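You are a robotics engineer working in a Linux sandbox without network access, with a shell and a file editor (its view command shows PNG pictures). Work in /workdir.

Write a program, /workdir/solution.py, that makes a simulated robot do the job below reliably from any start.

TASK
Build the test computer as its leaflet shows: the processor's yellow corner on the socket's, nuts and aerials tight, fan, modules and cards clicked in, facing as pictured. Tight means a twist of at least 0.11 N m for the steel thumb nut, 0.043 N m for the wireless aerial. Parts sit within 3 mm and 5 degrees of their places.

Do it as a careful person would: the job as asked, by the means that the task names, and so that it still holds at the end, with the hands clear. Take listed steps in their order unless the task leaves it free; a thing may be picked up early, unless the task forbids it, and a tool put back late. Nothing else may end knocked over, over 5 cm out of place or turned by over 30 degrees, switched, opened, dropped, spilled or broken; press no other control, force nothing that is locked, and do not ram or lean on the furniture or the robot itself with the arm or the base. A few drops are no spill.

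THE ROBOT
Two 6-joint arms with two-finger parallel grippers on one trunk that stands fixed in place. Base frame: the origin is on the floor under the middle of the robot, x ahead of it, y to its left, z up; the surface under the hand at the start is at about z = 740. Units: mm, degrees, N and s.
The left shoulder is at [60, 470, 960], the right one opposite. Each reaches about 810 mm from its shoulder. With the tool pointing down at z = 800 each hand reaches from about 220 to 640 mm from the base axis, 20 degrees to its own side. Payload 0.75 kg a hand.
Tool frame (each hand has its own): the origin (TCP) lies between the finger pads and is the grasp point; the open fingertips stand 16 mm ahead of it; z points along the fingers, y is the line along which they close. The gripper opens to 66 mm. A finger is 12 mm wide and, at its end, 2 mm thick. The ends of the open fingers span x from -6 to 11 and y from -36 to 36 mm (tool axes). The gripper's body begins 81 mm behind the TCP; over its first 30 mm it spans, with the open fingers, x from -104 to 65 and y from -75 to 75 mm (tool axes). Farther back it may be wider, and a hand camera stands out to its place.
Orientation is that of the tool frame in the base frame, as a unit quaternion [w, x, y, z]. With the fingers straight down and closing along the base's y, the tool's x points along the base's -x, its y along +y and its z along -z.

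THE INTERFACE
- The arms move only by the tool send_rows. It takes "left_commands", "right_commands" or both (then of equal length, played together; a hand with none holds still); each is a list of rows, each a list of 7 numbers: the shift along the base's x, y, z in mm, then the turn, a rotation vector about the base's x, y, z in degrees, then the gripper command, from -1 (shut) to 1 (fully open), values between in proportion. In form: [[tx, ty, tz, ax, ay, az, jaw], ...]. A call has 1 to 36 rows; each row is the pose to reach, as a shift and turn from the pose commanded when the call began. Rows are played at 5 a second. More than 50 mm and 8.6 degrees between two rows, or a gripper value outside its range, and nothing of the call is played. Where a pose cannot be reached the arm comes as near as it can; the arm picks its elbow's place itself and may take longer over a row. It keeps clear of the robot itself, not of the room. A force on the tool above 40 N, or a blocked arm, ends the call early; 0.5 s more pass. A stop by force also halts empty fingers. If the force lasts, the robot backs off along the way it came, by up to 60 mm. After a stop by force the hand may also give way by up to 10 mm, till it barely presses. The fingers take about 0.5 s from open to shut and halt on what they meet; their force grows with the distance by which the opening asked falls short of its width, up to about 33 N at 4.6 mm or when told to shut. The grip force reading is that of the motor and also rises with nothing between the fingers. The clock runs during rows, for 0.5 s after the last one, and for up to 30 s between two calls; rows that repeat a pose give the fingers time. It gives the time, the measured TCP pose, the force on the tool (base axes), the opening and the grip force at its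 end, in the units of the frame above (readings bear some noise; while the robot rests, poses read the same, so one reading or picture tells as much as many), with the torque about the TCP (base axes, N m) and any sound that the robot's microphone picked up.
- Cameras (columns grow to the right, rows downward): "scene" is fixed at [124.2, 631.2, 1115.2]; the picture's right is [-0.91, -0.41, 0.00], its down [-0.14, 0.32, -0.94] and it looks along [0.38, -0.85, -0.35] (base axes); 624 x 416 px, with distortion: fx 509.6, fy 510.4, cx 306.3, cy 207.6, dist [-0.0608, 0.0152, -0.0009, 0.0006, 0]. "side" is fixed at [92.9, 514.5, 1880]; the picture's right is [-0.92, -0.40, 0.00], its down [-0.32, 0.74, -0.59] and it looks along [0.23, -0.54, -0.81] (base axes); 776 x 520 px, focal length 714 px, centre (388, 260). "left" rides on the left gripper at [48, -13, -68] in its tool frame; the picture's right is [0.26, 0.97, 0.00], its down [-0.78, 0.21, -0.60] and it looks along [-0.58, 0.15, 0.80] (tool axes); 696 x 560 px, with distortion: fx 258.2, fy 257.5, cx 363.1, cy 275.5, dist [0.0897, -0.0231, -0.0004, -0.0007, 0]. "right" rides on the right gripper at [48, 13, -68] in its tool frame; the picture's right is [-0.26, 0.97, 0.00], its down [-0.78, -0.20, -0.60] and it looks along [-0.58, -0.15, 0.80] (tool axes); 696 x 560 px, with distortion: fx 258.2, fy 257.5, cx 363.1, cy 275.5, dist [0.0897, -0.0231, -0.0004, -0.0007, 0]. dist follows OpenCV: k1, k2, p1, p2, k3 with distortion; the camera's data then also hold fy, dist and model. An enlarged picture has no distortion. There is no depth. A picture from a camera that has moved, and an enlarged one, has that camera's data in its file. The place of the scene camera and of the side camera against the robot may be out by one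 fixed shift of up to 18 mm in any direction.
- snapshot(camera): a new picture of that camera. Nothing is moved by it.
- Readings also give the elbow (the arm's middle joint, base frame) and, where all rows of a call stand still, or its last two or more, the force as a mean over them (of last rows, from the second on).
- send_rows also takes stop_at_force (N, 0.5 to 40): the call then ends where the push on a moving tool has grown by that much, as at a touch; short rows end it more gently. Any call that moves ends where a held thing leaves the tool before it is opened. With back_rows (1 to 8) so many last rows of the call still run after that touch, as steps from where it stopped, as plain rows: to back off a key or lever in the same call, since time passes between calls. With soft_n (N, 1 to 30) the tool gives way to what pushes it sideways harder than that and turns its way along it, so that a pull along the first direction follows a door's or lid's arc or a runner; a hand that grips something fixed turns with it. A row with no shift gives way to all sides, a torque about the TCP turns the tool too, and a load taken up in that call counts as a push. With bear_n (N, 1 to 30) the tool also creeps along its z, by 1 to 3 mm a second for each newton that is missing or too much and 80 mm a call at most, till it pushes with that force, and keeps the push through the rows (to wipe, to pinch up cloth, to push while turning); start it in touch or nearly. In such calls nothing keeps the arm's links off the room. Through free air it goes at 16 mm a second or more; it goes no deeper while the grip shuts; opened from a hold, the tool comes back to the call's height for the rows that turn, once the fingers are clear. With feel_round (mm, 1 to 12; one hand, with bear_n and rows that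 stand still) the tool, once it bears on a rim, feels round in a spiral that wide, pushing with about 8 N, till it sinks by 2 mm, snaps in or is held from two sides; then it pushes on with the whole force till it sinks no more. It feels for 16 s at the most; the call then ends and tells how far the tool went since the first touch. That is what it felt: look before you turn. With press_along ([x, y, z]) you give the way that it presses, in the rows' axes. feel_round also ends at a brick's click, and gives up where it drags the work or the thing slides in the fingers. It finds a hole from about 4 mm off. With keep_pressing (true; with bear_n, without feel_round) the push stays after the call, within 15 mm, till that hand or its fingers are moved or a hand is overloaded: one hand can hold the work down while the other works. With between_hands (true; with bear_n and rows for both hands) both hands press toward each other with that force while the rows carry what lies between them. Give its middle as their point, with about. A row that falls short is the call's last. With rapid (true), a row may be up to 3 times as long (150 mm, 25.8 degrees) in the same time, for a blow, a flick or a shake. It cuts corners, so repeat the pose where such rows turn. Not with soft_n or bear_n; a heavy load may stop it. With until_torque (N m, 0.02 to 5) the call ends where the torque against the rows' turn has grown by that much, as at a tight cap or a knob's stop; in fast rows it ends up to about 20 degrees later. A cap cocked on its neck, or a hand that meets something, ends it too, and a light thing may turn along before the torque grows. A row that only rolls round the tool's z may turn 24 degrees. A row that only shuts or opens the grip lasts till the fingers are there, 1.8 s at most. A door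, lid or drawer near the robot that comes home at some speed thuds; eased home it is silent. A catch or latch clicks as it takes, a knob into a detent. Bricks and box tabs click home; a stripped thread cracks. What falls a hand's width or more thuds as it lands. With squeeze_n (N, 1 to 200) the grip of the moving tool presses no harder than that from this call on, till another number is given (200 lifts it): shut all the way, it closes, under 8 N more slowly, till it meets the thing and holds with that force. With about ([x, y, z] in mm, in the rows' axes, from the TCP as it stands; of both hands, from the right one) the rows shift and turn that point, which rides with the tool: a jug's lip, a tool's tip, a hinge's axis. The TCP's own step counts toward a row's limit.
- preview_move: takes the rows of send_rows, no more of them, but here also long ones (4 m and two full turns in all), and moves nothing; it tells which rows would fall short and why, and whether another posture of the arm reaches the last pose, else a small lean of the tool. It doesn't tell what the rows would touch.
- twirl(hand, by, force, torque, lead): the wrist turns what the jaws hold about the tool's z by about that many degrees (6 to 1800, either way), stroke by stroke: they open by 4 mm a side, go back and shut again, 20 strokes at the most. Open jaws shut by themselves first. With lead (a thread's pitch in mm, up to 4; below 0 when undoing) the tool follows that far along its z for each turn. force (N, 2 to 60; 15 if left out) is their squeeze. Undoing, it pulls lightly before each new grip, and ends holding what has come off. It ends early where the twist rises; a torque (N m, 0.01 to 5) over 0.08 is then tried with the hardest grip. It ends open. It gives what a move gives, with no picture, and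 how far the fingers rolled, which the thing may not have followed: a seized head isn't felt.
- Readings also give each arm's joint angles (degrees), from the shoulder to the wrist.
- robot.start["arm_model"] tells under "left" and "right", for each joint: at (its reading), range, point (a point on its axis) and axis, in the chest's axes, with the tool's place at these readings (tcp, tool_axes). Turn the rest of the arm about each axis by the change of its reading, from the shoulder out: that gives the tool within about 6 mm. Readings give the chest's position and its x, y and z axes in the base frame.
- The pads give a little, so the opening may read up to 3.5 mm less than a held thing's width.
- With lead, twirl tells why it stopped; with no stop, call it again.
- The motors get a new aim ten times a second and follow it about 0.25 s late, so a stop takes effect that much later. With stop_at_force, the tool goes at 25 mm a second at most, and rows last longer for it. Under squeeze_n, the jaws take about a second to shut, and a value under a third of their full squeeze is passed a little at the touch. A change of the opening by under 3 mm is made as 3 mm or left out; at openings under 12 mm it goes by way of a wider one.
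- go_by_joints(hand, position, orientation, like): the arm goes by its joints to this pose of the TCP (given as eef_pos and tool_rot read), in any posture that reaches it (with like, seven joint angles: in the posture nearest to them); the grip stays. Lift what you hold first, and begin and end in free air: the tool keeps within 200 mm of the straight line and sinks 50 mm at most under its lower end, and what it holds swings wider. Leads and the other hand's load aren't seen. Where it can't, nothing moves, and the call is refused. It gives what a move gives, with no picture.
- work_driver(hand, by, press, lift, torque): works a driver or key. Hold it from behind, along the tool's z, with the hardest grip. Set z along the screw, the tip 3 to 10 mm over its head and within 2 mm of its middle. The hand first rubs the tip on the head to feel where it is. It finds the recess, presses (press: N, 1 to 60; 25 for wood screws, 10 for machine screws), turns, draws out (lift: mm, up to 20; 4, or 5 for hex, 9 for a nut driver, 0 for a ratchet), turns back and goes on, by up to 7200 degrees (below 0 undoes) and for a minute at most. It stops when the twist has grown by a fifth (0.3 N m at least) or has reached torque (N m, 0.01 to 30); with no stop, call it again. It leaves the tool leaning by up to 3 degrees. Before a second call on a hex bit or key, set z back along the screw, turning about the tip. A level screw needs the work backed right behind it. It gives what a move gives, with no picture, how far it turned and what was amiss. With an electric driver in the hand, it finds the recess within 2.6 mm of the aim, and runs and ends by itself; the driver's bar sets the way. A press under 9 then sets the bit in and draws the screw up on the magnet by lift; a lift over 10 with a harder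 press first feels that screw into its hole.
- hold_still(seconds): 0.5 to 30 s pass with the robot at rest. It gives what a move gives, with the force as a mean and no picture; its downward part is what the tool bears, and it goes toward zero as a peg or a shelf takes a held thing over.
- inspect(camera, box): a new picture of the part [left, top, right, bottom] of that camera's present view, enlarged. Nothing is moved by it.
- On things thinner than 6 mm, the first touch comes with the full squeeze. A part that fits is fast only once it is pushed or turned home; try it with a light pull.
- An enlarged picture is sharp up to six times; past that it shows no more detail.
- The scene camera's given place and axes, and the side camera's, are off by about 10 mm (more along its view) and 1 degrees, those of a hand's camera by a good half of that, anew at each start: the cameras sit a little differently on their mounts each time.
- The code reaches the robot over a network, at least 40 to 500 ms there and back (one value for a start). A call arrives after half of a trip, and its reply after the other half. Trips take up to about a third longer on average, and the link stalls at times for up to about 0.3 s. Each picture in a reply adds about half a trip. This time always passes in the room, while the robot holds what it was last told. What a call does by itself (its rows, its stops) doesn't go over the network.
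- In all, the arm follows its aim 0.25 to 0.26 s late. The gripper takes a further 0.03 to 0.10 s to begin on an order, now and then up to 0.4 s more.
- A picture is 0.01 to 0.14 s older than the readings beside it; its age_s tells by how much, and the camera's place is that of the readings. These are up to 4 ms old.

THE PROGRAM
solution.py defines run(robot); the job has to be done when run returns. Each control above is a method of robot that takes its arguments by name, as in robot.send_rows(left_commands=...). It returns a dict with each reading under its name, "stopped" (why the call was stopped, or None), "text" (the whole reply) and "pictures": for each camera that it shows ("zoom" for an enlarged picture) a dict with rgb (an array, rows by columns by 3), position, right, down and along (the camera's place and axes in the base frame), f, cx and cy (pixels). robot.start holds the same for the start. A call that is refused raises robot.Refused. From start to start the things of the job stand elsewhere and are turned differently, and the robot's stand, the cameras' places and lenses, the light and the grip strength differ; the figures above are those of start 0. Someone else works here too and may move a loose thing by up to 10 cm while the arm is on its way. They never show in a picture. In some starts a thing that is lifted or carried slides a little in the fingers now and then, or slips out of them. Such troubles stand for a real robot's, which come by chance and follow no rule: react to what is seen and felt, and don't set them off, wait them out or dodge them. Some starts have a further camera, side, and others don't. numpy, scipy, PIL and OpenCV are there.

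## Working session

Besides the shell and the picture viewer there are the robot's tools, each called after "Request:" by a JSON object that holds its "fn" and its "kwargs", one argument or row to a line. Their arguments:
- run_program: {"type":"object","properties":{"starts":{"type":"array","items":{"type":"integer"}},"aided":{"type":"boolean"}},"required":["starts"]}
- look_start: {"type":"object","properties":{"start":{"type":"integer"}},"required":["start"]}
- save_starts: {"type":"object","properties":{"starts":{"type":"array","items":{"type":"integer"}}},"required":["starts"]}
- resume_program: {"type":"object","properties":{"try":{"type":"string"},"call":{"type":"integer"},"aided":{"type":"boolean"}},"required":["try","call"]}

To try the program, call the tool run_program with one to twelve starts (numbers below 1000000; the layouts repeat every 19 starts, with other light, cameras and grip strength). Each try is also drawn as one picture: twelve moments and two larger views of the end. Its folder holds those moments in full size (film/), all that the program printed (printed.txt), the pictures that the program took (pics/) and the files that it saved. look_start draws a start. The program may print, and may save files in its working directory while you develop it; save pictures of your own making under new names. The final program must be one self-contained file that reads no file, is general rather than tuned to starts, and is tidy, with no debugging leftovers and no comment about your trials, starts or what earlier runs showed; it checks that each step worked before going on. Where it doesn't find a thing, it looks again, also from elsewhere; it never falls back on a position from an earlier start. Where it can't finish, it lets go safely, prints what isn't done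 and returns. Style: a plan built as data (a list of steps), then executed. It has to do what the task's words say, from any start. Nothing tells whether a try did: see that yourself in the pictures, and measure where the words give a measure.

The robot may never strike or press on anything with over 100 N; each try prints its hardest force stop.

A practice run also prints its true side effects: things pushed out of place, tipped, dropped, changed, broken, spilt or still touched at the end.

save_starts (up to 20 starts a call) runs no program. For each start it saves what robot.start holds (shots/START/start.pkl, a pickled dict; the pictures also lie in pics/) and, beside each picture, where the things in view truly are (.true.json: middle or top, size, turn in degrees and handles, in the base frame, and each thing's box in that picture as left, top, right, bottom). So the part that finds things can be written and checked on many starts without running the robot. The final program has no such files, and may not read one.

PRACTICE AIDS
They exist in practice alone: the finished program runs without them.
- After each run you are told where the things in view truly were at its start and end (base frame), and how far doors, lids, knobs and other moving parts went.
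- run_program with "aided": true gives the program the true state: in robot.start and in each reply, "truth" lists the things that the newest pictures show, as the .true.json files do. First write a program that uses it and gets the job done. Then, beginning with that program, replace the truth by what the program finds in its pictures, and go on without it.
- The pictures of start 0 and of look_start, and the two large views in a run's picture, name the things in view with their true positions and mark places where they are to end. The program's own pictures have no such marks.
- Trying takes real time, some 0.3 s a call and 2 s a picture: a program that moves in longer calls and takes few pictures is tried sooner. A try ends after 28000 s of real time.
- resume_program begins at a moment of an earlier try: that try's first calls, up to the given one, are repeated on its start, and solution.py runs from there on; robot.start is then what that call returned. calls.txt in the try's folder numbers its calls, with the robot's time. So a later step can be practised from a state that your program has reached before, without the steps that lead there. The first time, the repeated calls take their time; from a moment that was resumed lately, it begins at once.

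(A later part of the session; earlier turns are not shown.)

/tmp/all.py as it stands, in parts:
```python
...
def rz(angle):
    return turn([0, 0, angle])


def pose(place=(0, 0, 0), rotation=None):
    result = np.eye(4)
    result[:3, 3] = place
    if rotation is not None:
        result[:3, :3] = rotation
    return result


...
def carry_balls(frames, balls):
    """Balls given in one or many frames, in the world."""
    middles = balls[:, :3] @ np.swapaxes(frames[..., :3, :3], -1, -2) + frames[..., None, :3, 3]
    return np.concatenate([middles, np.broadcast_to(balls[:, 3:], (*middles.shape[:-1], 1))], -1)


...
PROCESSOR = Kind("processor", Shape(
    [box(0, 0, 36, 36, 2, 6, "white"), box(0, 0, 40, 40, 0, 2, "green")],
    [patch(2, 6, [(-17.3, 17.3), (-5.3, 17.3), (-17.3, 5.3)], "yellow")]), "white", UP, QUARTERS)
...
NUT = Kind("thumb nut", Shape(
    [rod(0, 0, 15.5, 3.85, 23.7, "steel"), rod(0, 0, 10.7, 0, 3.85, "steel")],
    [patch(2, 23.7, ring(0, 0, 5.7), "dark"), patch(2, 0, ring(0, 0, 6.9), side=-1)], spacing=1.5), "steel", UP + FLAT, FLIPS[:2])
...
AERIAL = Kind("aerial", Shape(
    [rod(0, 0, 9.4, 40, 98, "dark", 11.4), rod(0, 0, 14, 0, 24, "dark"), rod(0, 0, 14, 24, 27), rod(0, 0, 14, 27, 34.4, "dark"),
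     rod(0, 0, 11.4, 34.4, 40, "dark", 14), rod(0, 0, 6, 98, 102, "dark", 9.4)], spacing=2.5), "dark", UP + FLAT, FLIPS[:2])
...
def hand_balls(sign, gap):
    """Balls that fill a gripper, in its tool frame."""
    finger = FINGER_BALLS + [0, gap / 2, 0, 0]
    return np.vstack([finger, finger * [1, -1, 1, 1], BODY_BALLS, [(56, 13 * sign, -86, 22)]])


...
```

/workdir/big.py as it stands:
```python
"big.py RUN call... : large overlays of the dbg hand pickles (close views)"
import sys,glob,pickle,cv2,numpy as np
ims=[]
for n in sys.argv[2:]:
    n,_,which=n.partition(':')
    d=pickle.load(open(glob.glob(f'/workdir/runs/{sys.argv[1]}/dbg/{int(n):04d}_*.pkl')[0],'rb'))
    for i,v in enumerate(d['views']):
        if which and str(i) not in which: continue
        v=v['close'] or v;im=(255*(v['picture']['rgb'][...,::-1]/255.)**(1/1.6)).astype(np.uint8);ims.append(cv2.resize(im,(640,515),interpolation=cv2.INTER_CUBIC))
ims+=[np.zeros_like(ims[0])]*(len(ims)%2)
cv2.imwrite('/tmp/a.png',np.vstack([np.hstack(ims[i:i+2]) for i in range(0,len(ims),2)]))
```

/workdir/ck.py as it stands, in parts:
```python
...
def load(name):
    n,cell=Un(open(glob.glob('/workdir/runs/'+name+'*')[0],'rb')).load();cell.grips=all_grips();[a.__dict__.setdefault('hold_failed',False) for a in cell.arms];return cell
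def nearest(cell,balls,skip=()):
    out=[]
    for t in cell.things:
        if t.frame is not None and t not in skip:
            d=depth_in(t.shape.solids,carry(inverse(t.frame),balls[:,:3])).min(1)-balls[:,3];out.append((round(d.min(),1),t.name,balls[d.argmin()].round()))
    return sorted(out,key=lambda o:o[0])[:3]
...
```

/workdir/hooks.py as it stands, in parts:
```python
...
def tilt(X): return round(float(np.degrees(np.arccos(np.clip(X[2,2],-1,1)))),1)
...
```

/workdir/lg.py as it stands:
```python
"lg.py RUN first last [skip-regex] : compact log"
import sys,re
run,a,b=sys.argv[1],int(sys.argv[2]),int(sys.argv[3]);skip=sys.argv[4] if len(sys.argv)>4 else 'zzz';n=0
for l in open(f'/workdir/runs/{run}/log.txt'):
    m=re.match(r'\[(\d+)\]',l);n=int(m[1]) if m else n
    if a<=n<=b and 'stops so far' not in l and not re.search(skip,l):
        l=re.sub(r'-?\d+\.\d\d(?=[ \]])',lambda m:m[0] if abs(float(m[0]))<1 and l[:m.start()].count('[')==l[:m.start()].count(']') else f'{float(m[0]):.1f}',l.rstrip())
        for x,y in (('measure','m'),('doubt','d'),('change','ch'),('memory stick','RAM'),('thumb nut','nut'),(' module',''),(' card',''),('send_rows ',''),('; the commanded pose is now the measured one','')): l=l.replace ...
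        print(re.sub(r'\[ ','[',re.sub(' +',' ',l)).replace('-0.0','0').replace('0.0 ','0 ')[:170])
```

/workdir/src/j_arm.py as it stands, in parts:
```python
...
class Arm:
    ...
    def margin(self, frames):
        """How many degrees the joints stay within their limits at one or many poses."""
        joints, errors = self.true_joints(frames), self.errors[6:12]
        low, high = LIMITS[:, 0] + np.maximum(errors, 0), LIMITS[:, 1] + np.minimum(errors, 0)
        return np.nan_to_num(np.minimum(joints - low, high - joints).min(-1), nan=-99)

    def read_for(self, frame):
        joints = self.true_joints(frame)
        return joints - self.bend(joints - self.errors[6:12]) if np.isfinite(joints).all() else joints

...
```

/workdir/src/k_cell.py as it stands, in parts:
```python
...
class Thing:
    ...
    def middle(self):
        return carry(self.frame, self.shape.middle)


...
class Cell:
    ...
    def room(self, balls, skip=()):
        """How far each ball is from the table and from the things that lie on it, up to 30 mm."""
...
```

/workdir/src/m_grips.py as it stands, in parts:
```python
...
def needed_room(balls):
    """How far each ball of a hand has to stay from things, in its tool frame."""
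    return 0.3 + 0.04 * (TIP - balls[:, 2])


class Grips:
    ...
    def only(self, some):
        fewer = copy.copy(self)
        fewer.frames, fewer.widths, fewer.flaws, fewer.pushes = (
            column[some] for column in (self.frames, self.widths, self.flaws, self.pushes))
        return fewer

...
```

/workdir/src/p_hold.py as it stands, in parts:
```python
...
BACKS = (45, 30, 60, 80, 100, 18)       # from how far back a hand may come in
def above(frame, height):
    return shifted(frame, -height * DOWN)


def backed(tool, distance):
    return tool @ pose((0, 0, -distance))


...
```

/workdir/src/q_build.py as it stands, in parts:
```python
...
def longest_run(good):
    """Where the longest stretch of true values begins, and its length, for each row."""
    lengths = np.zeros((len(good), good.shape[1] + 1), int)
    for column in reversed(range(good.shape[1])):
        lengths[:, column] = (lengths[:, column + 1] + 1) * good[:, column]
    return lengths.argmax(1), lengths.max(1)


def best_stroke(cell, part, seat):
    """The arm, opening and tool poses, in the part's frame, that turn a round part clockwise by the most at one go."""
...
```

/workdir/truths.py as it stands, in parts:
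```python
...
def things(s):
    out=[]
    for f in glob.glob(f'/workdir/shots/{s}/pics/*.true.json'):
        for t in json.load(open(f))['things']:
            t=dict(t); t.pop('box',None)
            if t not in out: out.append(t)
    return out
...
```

```bash
cd /workdir
ls runs/037_start0/ck_*fail* runs/037_start0/ck_*loose*; ./py lg.py 037_start0 1245 1401 'land|shut|stopped|press (3|18)|plan|find|take' | cut -c1-95 | paste - - -;./py lg.py 037_start0 1600 1750 'land|shut|stopped|press|no free| m '|cut -c1-130; ./py - <<'E'
from ck import *
M=np.loadtxt('runs/037_start0/moves.txt')
for lo,sg in ((241,1),(309,-1),(728,-1),(1076,-1)):
    m=[m for m in M if m[0]>lo and m[1]==sg][0];print(int(m[0]),'miss',m[23:29]-m[11:17])
cell=load('037_start0/ck_0594_loose')
part=[t for t in cell.things if t.kind is NUT and t.frame[0,3]>90][0];seat=above(part.frame,-4.9)
g=cell.grips[NUT];g=g.only(g.frames[:,2,2]<-.25);turns=np.array([pose(rotation=rz(-a)) for a in range(0,720,6)]);P=turns@g.frames[:,None]
for arm in cell.arms:
    good=(arm.margin(pose((0,0,8))@part.frame@P)>2)&(arm.margin(seat@P)>2);L=longest_run(good)[1];print(arm.side,arm.errors[6:12],'best len',L.max()*6,(L>3).sum())
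    for i in np.argsort(-L)[:3]:
        j=np.nonzero(good[i])[0];j=j[len(j)//4] if len(j) else 0;print('  ',L[i]*6,180-tilt(g.frames[i]),nearest(cell,carry_balls(seat@P[i,j],hand_balls(arm.sign,24)),[part]))
print([(t.name,t.veil,t.middle.round()) for t in cell.things[:4]])
E
```

```text
runs/037_start0/ck_0309_failed0.pkl
runs/037_start0/ck_0464_loose_thumb_nut.pkl
runs/037_start0/ck_0594_failed3.pkl
runs/037_start0/ck_0594_loose_thumb_nut.pkl
runs/037_start0/ck_1648_loose_aerial.pkl
runs/037_start0/ck_1650_loose_aerial.pkl
runs/037_start0/ck_1652_loose_aerial.pkl
runs/037_start0/ck_1654_loose_aerial.pkl
runs/037_start0/ck_1656_loose_aerial.pkl
runs/037_start0/ck_1658_failed11.pkl
runs/037_start0/ck_1733_loose_aerial.pkl
runs/037_start0/ck_1735_loose_aerial.pkl
runs/037_start0/ck_1737_loose_aerial.pkl
runs/037_start0/ck_1739_loose_aerial.pkl
runs/037_start0/ck_1741_loose_aerial.pkl
runs/037_start0/ck_1743_failed12.pkl
[1245] m yellow sup 0.64 gap 12.9 ch [-0.1 0.5 0.8 -1.0 -0.2 0.4] d [0.7]	[1245] set_in right tilt 1.0	[1251] m yellow sup 0.60 gap 12.9 ch [0.2 0 -1.1 0.2 0.5 0] d [0.15, 0.1]
[1259] m yellow sup 0.56 gap 12.9 ch [-0.1 -0.1 -0.2 0.1 0.9 0.7] d [0.15, 0.1]	[1260] press 4 4N [-0.2 1.1 5.1]	[1261] press 4 8N [-0.2 1.1 5.1]
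[1262] press 4 12N [-0.2 1.1 5.1]	[1263] press 4 16N [-0.2 1.1 5.1]	[1264] press 4 10N [-0.9 0.1 6. ]
[1269] m yellow sup 0.63 gap 12.8 ch [0.5 -0.3 0.6 -0.1 0.5 -0.8] d [0.15, 0.1]	[1281] m yellow sup 0.67 gap 12.8 ch [-0.5 0.3 -0.3 0.7 -0.2 0.1 ] d [0.15, 0.1]	[1282] press 4 4N [0.3 0.8 4.9]
[1283] press 4 8N [0. 0.8 5. ]	[1284] press 4 12N [-0.1 0.7 5.1]	[1285] press 4 16N [-0.1 0.7 5.1]
[1286] press 4 10N [-1. -0.4 6.1]	[1291] m yellow sup 0.59 gap 12.8 ch [0.1 -0.1 0.6 -0.1 -0.6 -0.2 ] d [0.15, 0.1]	[1300] m yellow sup 0.65 gap 12.8 ch [-0.3 0.2 -0.8 0.4 0.2 -0.1] d [0.15, 0.1]
[1301] press 4 4N [-0.2 0.8 5.3]	[1302] press 4 8N [-0.2 0.7 5.4]	[1303] press 4 12N [-0.3 0.7 5.5]
[1304] press 4 16N [-0.1 0.6 5.5]	[1305] press 4 10N [-0.3 -1.3 7.5]	[1310] m yellow sup 0.61 gap 12.8 ch [0.2 0 -0.1 -0.4 -0.1 -0.1] d [0.15, 0.1]
[1328] m yellow sup 0.67 gap 12.8 ch [0.2 0.2 0 0.7 -1.1 0.3] d [0.15, 0.1]	[1329] press 4 4N [1.5 0.7 4.6]	[1330] press 4 8N [1.6 0.7 4.3]
[1331] press 4 12N [1.5 0.9 2.8]	[1332] press 4 16N [1.1 0.6 -0.2]	[1333] press 4 10N [1. 0.8 -0.1]
[1339] seat yellow 0.81 [1.0 -0.8 -0.7 -2.7 -0.2 0.2]	[1339] STEP 9 graphics clicked in sim 2214s	[1355] m graphics sup 0.73 gap 57.4 ch [-0.1 0 0.1 -0.2 0.1 0.1 ] d [0.1]
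[1363] m graphics sup 0.68 gap 57.4 ch [-0.5 0 0.1 0.1 0.2 0] d [0.1, 0.1]	[1374] m graphics sup 0.60 gap 17.6 ch [0.9 -0.1 -1.1 -0.2 -0.3 -0.3] d [0.1]	[1374] set_in left tilt 29.30000000000001
[1381] m graphics sup 0.61 gap 17.6 ch [0.2 0.4 0.7 0 0. 0.2] d [0.1, 0.1]	[1390] m graphics sup 0.58 gap 17.6 ch [1.7 -0.2 -0.8 0 -0.2 0.1] d [0.1, 0.7]	[1391] press 4 4N [0.3 1. 5.8]
[1392] press 4 8N [0.4 2. 5.3]	[1393] press 4 12N [0.1 3.1 2.9]	[1394] press 4 16N [0.5 4.7 0.1]
[1395] press 4 10N [0.4 3.3 -0.3]	[1401] seat graphics 0.62 [0.3 0.7 0.2 0.1 -0.3 -0.2]	[1401] STEP 10 sound clicked in sim 2330s
[1607] seat sound 0.66 [-1.0 0. 0.6 0.3 -0.1 0.1]
[1607] STEP 11 far aerial tight sim 2686s
[1613] find aerial 0.42 [49.4 266.8 63.3] tilt 0.1 moved 0.8 2 twins [0.4 0.2]
[1613] plan aerial right set in 0.0s 5.0
[1623] take aerial right tilt 51 open 29 sup 0.54 refit [-0.1 -0.2 -0.1 0.4 -0.3 0. ] gap 7.9/9.4 miss [0.7 -0.6 0.7 0.1 0 -0.3]
[1626] m aerial sup 0.53 gap 7.9 ch [0.3 -0.3 -0.3 -0.6 0.1 0.2] d [0.7]
[1626] plan aerial right set in 0.0s 0.9
[1626] set_in right tilt 50.099999999999994
[1632] m aerial sup 0.57 gap 7.9 ch [-0.2 0.6 0.7 0.4 0.5 0.3] d [0.7, 0.1]
[1642] m aerial sup 0.56 gap 7.9 ch [0.1 0.1 0.9 0 0 0.1 ] d [0.7, 0.1]
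[1648] seat aerial 0.55 [0 0.1 -0.5 -0.1 -0.1 -0. ]
[1648] stroke right spare 14 len 186 tilt 20 [4.7 4.3 33.3] 0.1s
[1650] stroke right spare 14 len 186 tilt 20 [4.7 4.3 33.3] 0.1s
[1652] stroke right spare 14 len 186 tilt 20 [4.7 4.3 33.3] 0.1s
[1654] stroke right spare 14 len 186 tilt 20 [4.7 4.3 33.3] 0.1s
[1656] stroke right spare 14 len 186 tilt 20 [4.7 4.3 33.3] 0.1s
[1662] STEP 12 near aerial tight sim 2776s
[1668] find aerial 0.53 [104.6 321.4 63.3] tilt 0.1 moved 1.4 0 twins [0.5 0.1]
[1668] plan aerial left hand over 1.1s 10.1 L:hand over R:set in
[1686] take aerial left tilt 20 open 29 sup 0.60 refit [0 -0.1 0.1 -0.1 -0.1 0.0] gap 8.7/9.4 miss [1.0 -0.8 0.5 0 0.1 0. ]
[1689] m aerial sup 0.53 gap 8.7 ch [0.3 0.3 -1. 0.6 -0.5 0.2] d [0.7]
[1689] plan aerial left hand over 1.0s 9.2 L:hand over R:set in
[1696] m aerial sup 0.50 gap 8.7 ch [-0.7 0 0.7 -0.1 0.5 -0.1 ] d [0.7, 0.7]
[1704] take aerial right tilt 16 open 24 sup 0.54 refit [-0.2 -0.2 0.2 0.9 0.2 0.1] gap 12.4/14.0 miss [-0.1 -0.3 -0.1 -0.2 0.1 -0
[1708] m aerial sup 0.64 gap 12.4 ch [-0.4 0.2 -0.3 -0.1 0.1 -0.4] d [0.7]
[1708] plan aerial right set in 0.0s 1.2
[1708] set_in right tilt 59.599999999999994
[1716] m aerial sup 0.65 gap 12.4 ch [-0.1 -0.6 -0.4 -0.4 -0.4 0.7] d [0.7, 0.7]
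[1727] m aerial sup 0.52 gap 12.4 ch [0.1 0 0.1 0 0.4 0.1] d [0.7, 0.7]
[1733] seat aerial 0.49 [-0.7 -0.2 0 -0.1 -0.1 0.0]
[1733] stroke right spare 14 len 288 tilt 10 [-4.6 -2.0 34.3] 0.1s
[1735] stroke right spare 14 len 288 tilt 10 [-4.6 -2.0 34.3] 0.1s
[1737] stroke right spare 14 len 288 tilt 10 [-4.6 -2.0 34.3] 0.1s
[1739] stroke right spare 14 len 288 tilt 10 [-4.6 -2.0 34.3] 0.1s
[1741] stroke right spare 14 len 288 tilt 10 [-4.6 -2.0 34.3] 0.1s
243 miss [ 0.02  0.59  0.1  -0.04 -0.31  0.53]
310 miss [ 0.24  0.08  0.25 -0.26 -0.3   0.47]
733 miss [-0.05 -0.08  0.62  0.04 -0.23 -0.51]
1077 miss [-0.33  0.37  0.33  0.21 -0.34 -0.33]
left [-0.03 -0.5   0.46 -0.8  -2.51 -2.8 ] best len 42 12Traceback (most recent call last):
  File "<stdin>", line 11, in <module>
NameError: name 'tilt' is not defined
```

```bash
cd /workdir; echo "tilt=lambda X: round(float(np.degrees(np.arccos(np.clip(X[2,2],-1,1)))),1)" >> ck.py; grep -h "seat" runs/035_start0/log.txt | cut -c1-100; ./py lg.py 037_start3 600 1115 'land|shut|stopped|press (3|18)|plan|find|take| m |!!' | cut -c1-75 | paste - - - -| tail -14;  ./py - <<'E'
from ck import *
cell=load('037_start0/ck_0594_loose')
part=[t for t in cell.things if t.kind is NUT and t.frame[0,3]>90][0];seat=above(part.frame,-4.9)
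g=cell.grips[NUT];g=g.only(g.frames[:,2,2]<-.25);turns=np.array([pose(rotation=rz(-a)) for a in range(0,720,6)]);P=turns@g.frames[:,None]
for arm in cell.arms:
    good=(arm.margin(pose((0,0,8))@part.frame@P)>2)&(arm.margin(seat@P)>2);L=longest_run(good)[1];print(arm.side,arm.errors[6:12],'best len',L.max()*6,(L>3).sum())
    for i in np.argsort(-L)[:3]:
        j=np.nonzero(good[i,:60])[0];j=j[len(j)//2] if len(j) else 0;print('  ',L[i]*6,180-tilt(g.frames[i]),nearest(cell,carry_balls(seat@P[i,j],hand_balls(arm.sign,24)),[part])[:2])
print([(t.name,t.veil,t.middle.round()) for t in cell.things[3:4]], [(t.name,t.frame is None or t.middle.round()) for t in cell.things if t.kind is PROCESSOR])
cell=load('037_start0/ck_1733_loose');part=[t for t in cell.things if t.kind is AERIAL and t.frame[0,3]<0][0]
arm,w,sp,st=best_stroke(cell,part,above(part.frame,-1.8));print(arm.gap,arm.aim)
for b in BACKS: f=backed(part.frame@st[0],b);print(b,arm.margin(f).round(1),arm.read_for(f).round(),nearest(cell,carry_balls(f,hand_balls(1,w+sp)))[:1])
E
```

```text
[933]   seat orange module 0.66 [-0.56  1.29 -0.02  0.06  0.    0.28]
[698] m RAM sup 0.70 gap 5.9 ch [-0.8 -0.8 -4.2 2.4 4.2 -0.7] d [0.1, 0.7]	[701] m RAM sup 0.70 gap 5.9 ch [0.1 0.1 -0.1 -0.1 -0. 0.1] d [0.1, 0.7]	[718] m RAM sup 0.82 gap 5.9 ch [0.6 0.2 -0.4 0.6 0.2 -0.2] d [0.1, 0.7]	[737] m RAM sup 0.66 gap 5.9 ch [-1.4 0.5 2.9 -0.4 2.2 -0.1] d [0.1, 0.1]
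[740] m RAM sup 0.65 gap 5.9 ch [-0.3 -0.1 0.2 0 0.2 0.0] d [0.1, 0.7]	[759] m RAM sup 0.77 gap 5.9 ch [-0.4 -0.5 -0.6 0 -0.2 0.2] d [0.1, 0.7]	[777] m RAM sup 0.74 gap 5.9 ch [0.9 0.3 2.1 -1.2 -1.3 -0.1] d [0.1, 0.1]	[839] STEP 7 orange clicked in sim 1770s
[858] m orange sup 0.76 gap 8.0 ch [0.8 0 0.7 1.3 0.2 0.4] d [0.7]	[858] set_in right tilt 1.3000000000000114	[864] m orange sup 0.60 gap 8.0 ch [-1.0 0.3 -0.7 -0.6 -0.6 -0.2] d [0.15, 	[876] m orange sup 0.66 gap 8.0 ch [1.5 -0.7 -0.7 -0.5 0.4 -0.1 ] d [0.15, 
[877] press 4 4N [0.9 0.6 6.6]	[878] press 4 8N [0.3 0.7 6.6]	[879] press 4 12N [-1.3 0.9 5.6]	[880] press 4 16N [-1.3 0.7 5.4]
[881] press 4 20N [-1. 0.7 5.2]	[882] press 4 24N [-0.7 0.7 5. ]	[883] press 4 28N [0.6 0.2 3.4]	[884] >> heard: snap
[884] press 4 32N [-1.2 -0. -2.1]	[885] press 4 19N [-1.8 0.2 -2.1]	[891] seat orange 0.67 [-0.1 0.6 0.2 -0.5 -0.4 0.3 ]	[891] STEP 8 yellow clicked in sim 1872s
[914] m yellow sup 0.67 gap 38.9 ch [-0.4 0.4 1.2 -1.0 -0.5 -0.1] d [0.7]	[922] m yellow sup 0.67 gap 38.9 ch [0.6 -0.2 -0.3 0.1 -0.4 0.0] d [0.7, 0.	[941] m yellow sup 0.65 gap 38.9 ch [0.6 -0.2 -0.1 -0.7 -0.1 0.2] d [0.7, 0	[960] m yellow sup 0.61 gap 38.9 ch [-0.3 0 0 -0.2 -0.3 0] d [0.7, 0.7]
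[980] m yellow sup 0.67 gap 38.9 ch [-5.9 0.1 0.2 1.3 -0.7 0.1] d [0.7, 0.1	[984] m yellow sup 0.68 gap 38.9 ch [-0.4 0.2 0.6 -0. 0 0] d [0.7, 0.1]	[993] m yellow sup 0.66 gap 38.9 ch [0.3 -0.1 -0.5 1.5 -0.2 -0.5] d [0.7, 0	[1009] m yellow sup 0.63 gap 38.9 ch [0.2 0.3 0 -1.2 0.7 0.5 ] d [0.7]
[1020] STEP 9 graphics clicked in sim 2119s	[1037] m graphics sup 0.73 gap 17.6 ch [0.4 0.3 -0.3 1.6 0.2 0.4] d [0.1]	[1037] set_in right tilt 19.69999999999999	[1042] m graphics sup 0.60 gap 17.6 ch [0.3 0.6 -0.2 -1.3 -0.4 -0.4] d [0.1
[1053] m graphics sup 0.60 gap 17.6 ch [-0.1 -0.4 0.6 -0.1 0 0] d [0.1, 0.1	[1054] press 4 4N [0.3 -0. 4.4]	[1055] press 4 8N [0.3 -0.2 3.7]	[1056] press 4 12N [0.7 -0.2 2.7]
[1057] press 4 16N [0.3 -0.2 2.7]	[1058] >> heard: snap	[1058] press 4 20N [0. -1.9 -0.6]	[1059] press 4 12N [-0.2 -0.1 -0.6]
[1064] seat graphics 0.66 [0.2 0.5 0.3 0.3 -0.6 0.2]	[1064] STEP 10 sound clicked in sim 2201s	[1083] m sound sup 0.74 gap 8.0 ch [0.1 -0.6 -0.5 -0.2 -0.2 0.2] d [0.7]	[1083] set_in right tilt 10.0
[1091] m sound sup 0.70 gap 8.0 ch [0 0 0.6 -0.2 0 -0.1] d [0.7, 0.1]	[1105] m sound sup 0.71 gap 8.0 ch [-0.2 0.2 0.2 -1.0 -0.1 -0.3] d [0.7, 0.	[1106] press 4 4N [-1.8 0.5 4.4]	[1107] press 4 8N [-2.1 -0.1 3.7]
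[1108] press 4 12N [-2.5 -0.6 1.6]	[1109] >> heard: snap	[1109] press 4 16N [-2.3 -1.1 0.1]	[1110] press 4 10N [-2.3 -1. 0.2]
left [-0.03 -0.5   0.46 -0.8  -2.51 -2.8 ] best len 42 12
   42 50.0 [(np.float64(2.6), 'heat sink', array([45., 57., 78., 10.])), (np.float64(9.6), 'mainboard', array([106.,  46.,  56.,   1.]))]
   42 50.0 [(np.float64(2.6), 'heat sink', array([45., 57., 78., 10.])), (np.float64(9.6), 'mainboard', array([106.,  46.,  56.,   1.]))]
   36 50.0 [(np.float64(0.1), 'heat sink', array([45., 57., 74., 10.])), (np.float64(9.6), 'mainboard', array([106.,  45.,  53.,   1.]))]
right [ 0.12 -0.12  0.42 -0.98 -1.61 -1.91] best len 150 168
   150 30.0 [(np.float64(4.5), 'heat sink', array([86., 46., 49.,  1.])), (np.float64(9.6), 'mainboard', array([88., 48., 50.,  1.]))]
   150 30.0 [(np.float64(4.5), 'heat sink', array([83., 34., 49.,  1.])), (np.float64(9.6), 'mainboard', array([83., 37., 50.,  1.]))]
   150 30.0 [(np.float64(1.9), 'heat sink', array([83., 35., 46.,  1.])), (np.float64(9.6), 'mainboard', array([109.,  38.,  47.,   1.]))]
[('leaflet', 0.4, array([328.,   2., 107.]))] [('processor', True)]
34.4 [ 68.87  34.71 108.76 -53.31  80.06 -31.8 ]
45 5.7 [  39.    7.  123.   -4.   42. -157.] [(np.float64(9.6), 'aerial', array([ -82., -142.,  109.,    1.]))]
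30 5.9 [  38.    9.  123.   -4.   40. -157.] [(np.float64(9.4), 'aerial', array([ -80., -141.,   95.,    1.]))]
60 5.5 [  39.    5.  122.   -3.   45. -158.] [(np.float64(10.3), 'aerial', array([ -84., -143.,  124.,    1.]))]
80 5.3 [  39.    2.  121.   -3.   49. -158.] [(np.float64(11.9), 'aerial', array([ -88., -145.,  144.,    1.]))]
100 5.2 [  39.   -1.  120.   -3.   53. -158.] [(np.float64(22.9), 'aerial', array([ -91., -146.,  163.,    1.]))]
18 6.0 [  38.   11.  123.   -4.   37. -157.] [(np.float64(7.9), 'aerial', array([ -81., -142.,   82.,    1.]))]
```

```bash
cd /workdir; ./py - <<'E'
from ck import *
for name in ('037_start0/ck_0594_loose','033_start0/ck_0525_loose'):
  cell=load(name)
  part=[t for t in cell.things if t.kind is NUT and t.frame[0,3]>90 and t.frame[2,3]>40][0];seat=above(part.frame,-4.9)
  g=cell.grips[NUT];g=g.only(g.frames[:,2,2]<-.25);turns=np.array([pose(rotation=rz(-a)) for a in range(0,720,6)]);P=turns@g.frames[:,None]
  arm=cell.arms[1];good=(arm.margin(pose((0,0,8))@part.frame@P)>2)&(arm.margin(seat@P)>2);L=longest_run(good)[1];print(name,arm.shoulder,arm.errors[6:12])
  out=[]
  for i in np.nonzero(L>3)[0]:
    b=hand_balls(1,g.widths[i]+8);r=(cell.room(carry_balls(seat@P[i,:60],b),[part])-needed_room(b)).min(1)
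    out.append((longest_run(good[i][None]&np.tile(r>2,2))[1][0]*6,L[i]*6,180-tilt(g.frames[i]),g.widths[i],round(g.flaws[i],2),i,r[good[i,:60]][::3].round()))
  for o in sorted(out,key=lambda o:-o[0])[:3]: print(o)
  i=o[5];j=np.nonzero(good[i])[0][0];print(nearest(cell,carry_balls(seat@P[i,j],hand_balls(1,24)),[part]))
  try: print(len(best_stroke(cell,part,seat)[3]))
  except Setback as e: print(e)
E
```

```text
037_start0/ck_0594_loose [-381.64 -351.04  219.73] [ 0.12 -0.12  0.42 -0.98 -1.61 -1.91]
(np.int64(150), np.int64(150), 30.0, np.float64(15.5), np.float64(0.32), np.int64(9), array([4., 4., 4., 4., 4., 5., 4., 4., 4.]))
(np.int64(150), np.int64(150), 30.0, np.float64(15.5), np.float64(0.32), np.int64(20), array([4., 4., 5., 4., 4., 4., 4., 4., 5.]))
(np.int64(150), np.int64(150), 30.0, np.float64(15.5), np.float64(0.33), np.int64(69), array([8., 8., 7., 6., 7., 9., 8., 8., 8.]))
[(np.float64(8.5), 'heat sink', array([84., 30., 53.,  1.])), (np.float64(9.6), 'mainboard', array([83., 32., 54.,  1.])), (np.float64(39.3), 'tray', array([84., 30., 53.,  1.]))]
23
033_start0/ck_0525_loose [-383.95 -348.68  219.46] [ 0.12 -0.19  0.41 -0.97 -1.57 -1.9 ]
(np.int64(150), np.int64(150), 30.0, np.float64(15.5), np.float64(0.32), np.int64(9), array([4., 4., 4., 4., 4., 5., 4., 4., 4.]))
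(np.int64(150), np.int64(150), 30.0, np.float64(15.5), np.float64(0.32), np.int64(20), array([4., 4., 4., 4., 4., 5., 4., 4., 4.]))
(np.int64(150), np.int64(150), 30.0, np.float64(15.5), np.float64(0.33), np.int64(69), array([8., 8., 7., 6., 7., 9., 8., 8., 8.]))
[(np.float64(8.5), 'heat sink', array([84., 30., 53.,  1.])), (np.float64(9.6), 'mainboard', array([83., 32., 54.,  1.])), (np.float64(31.4), 'processor', array([82., 36., 57.,  1.]))]
23
```

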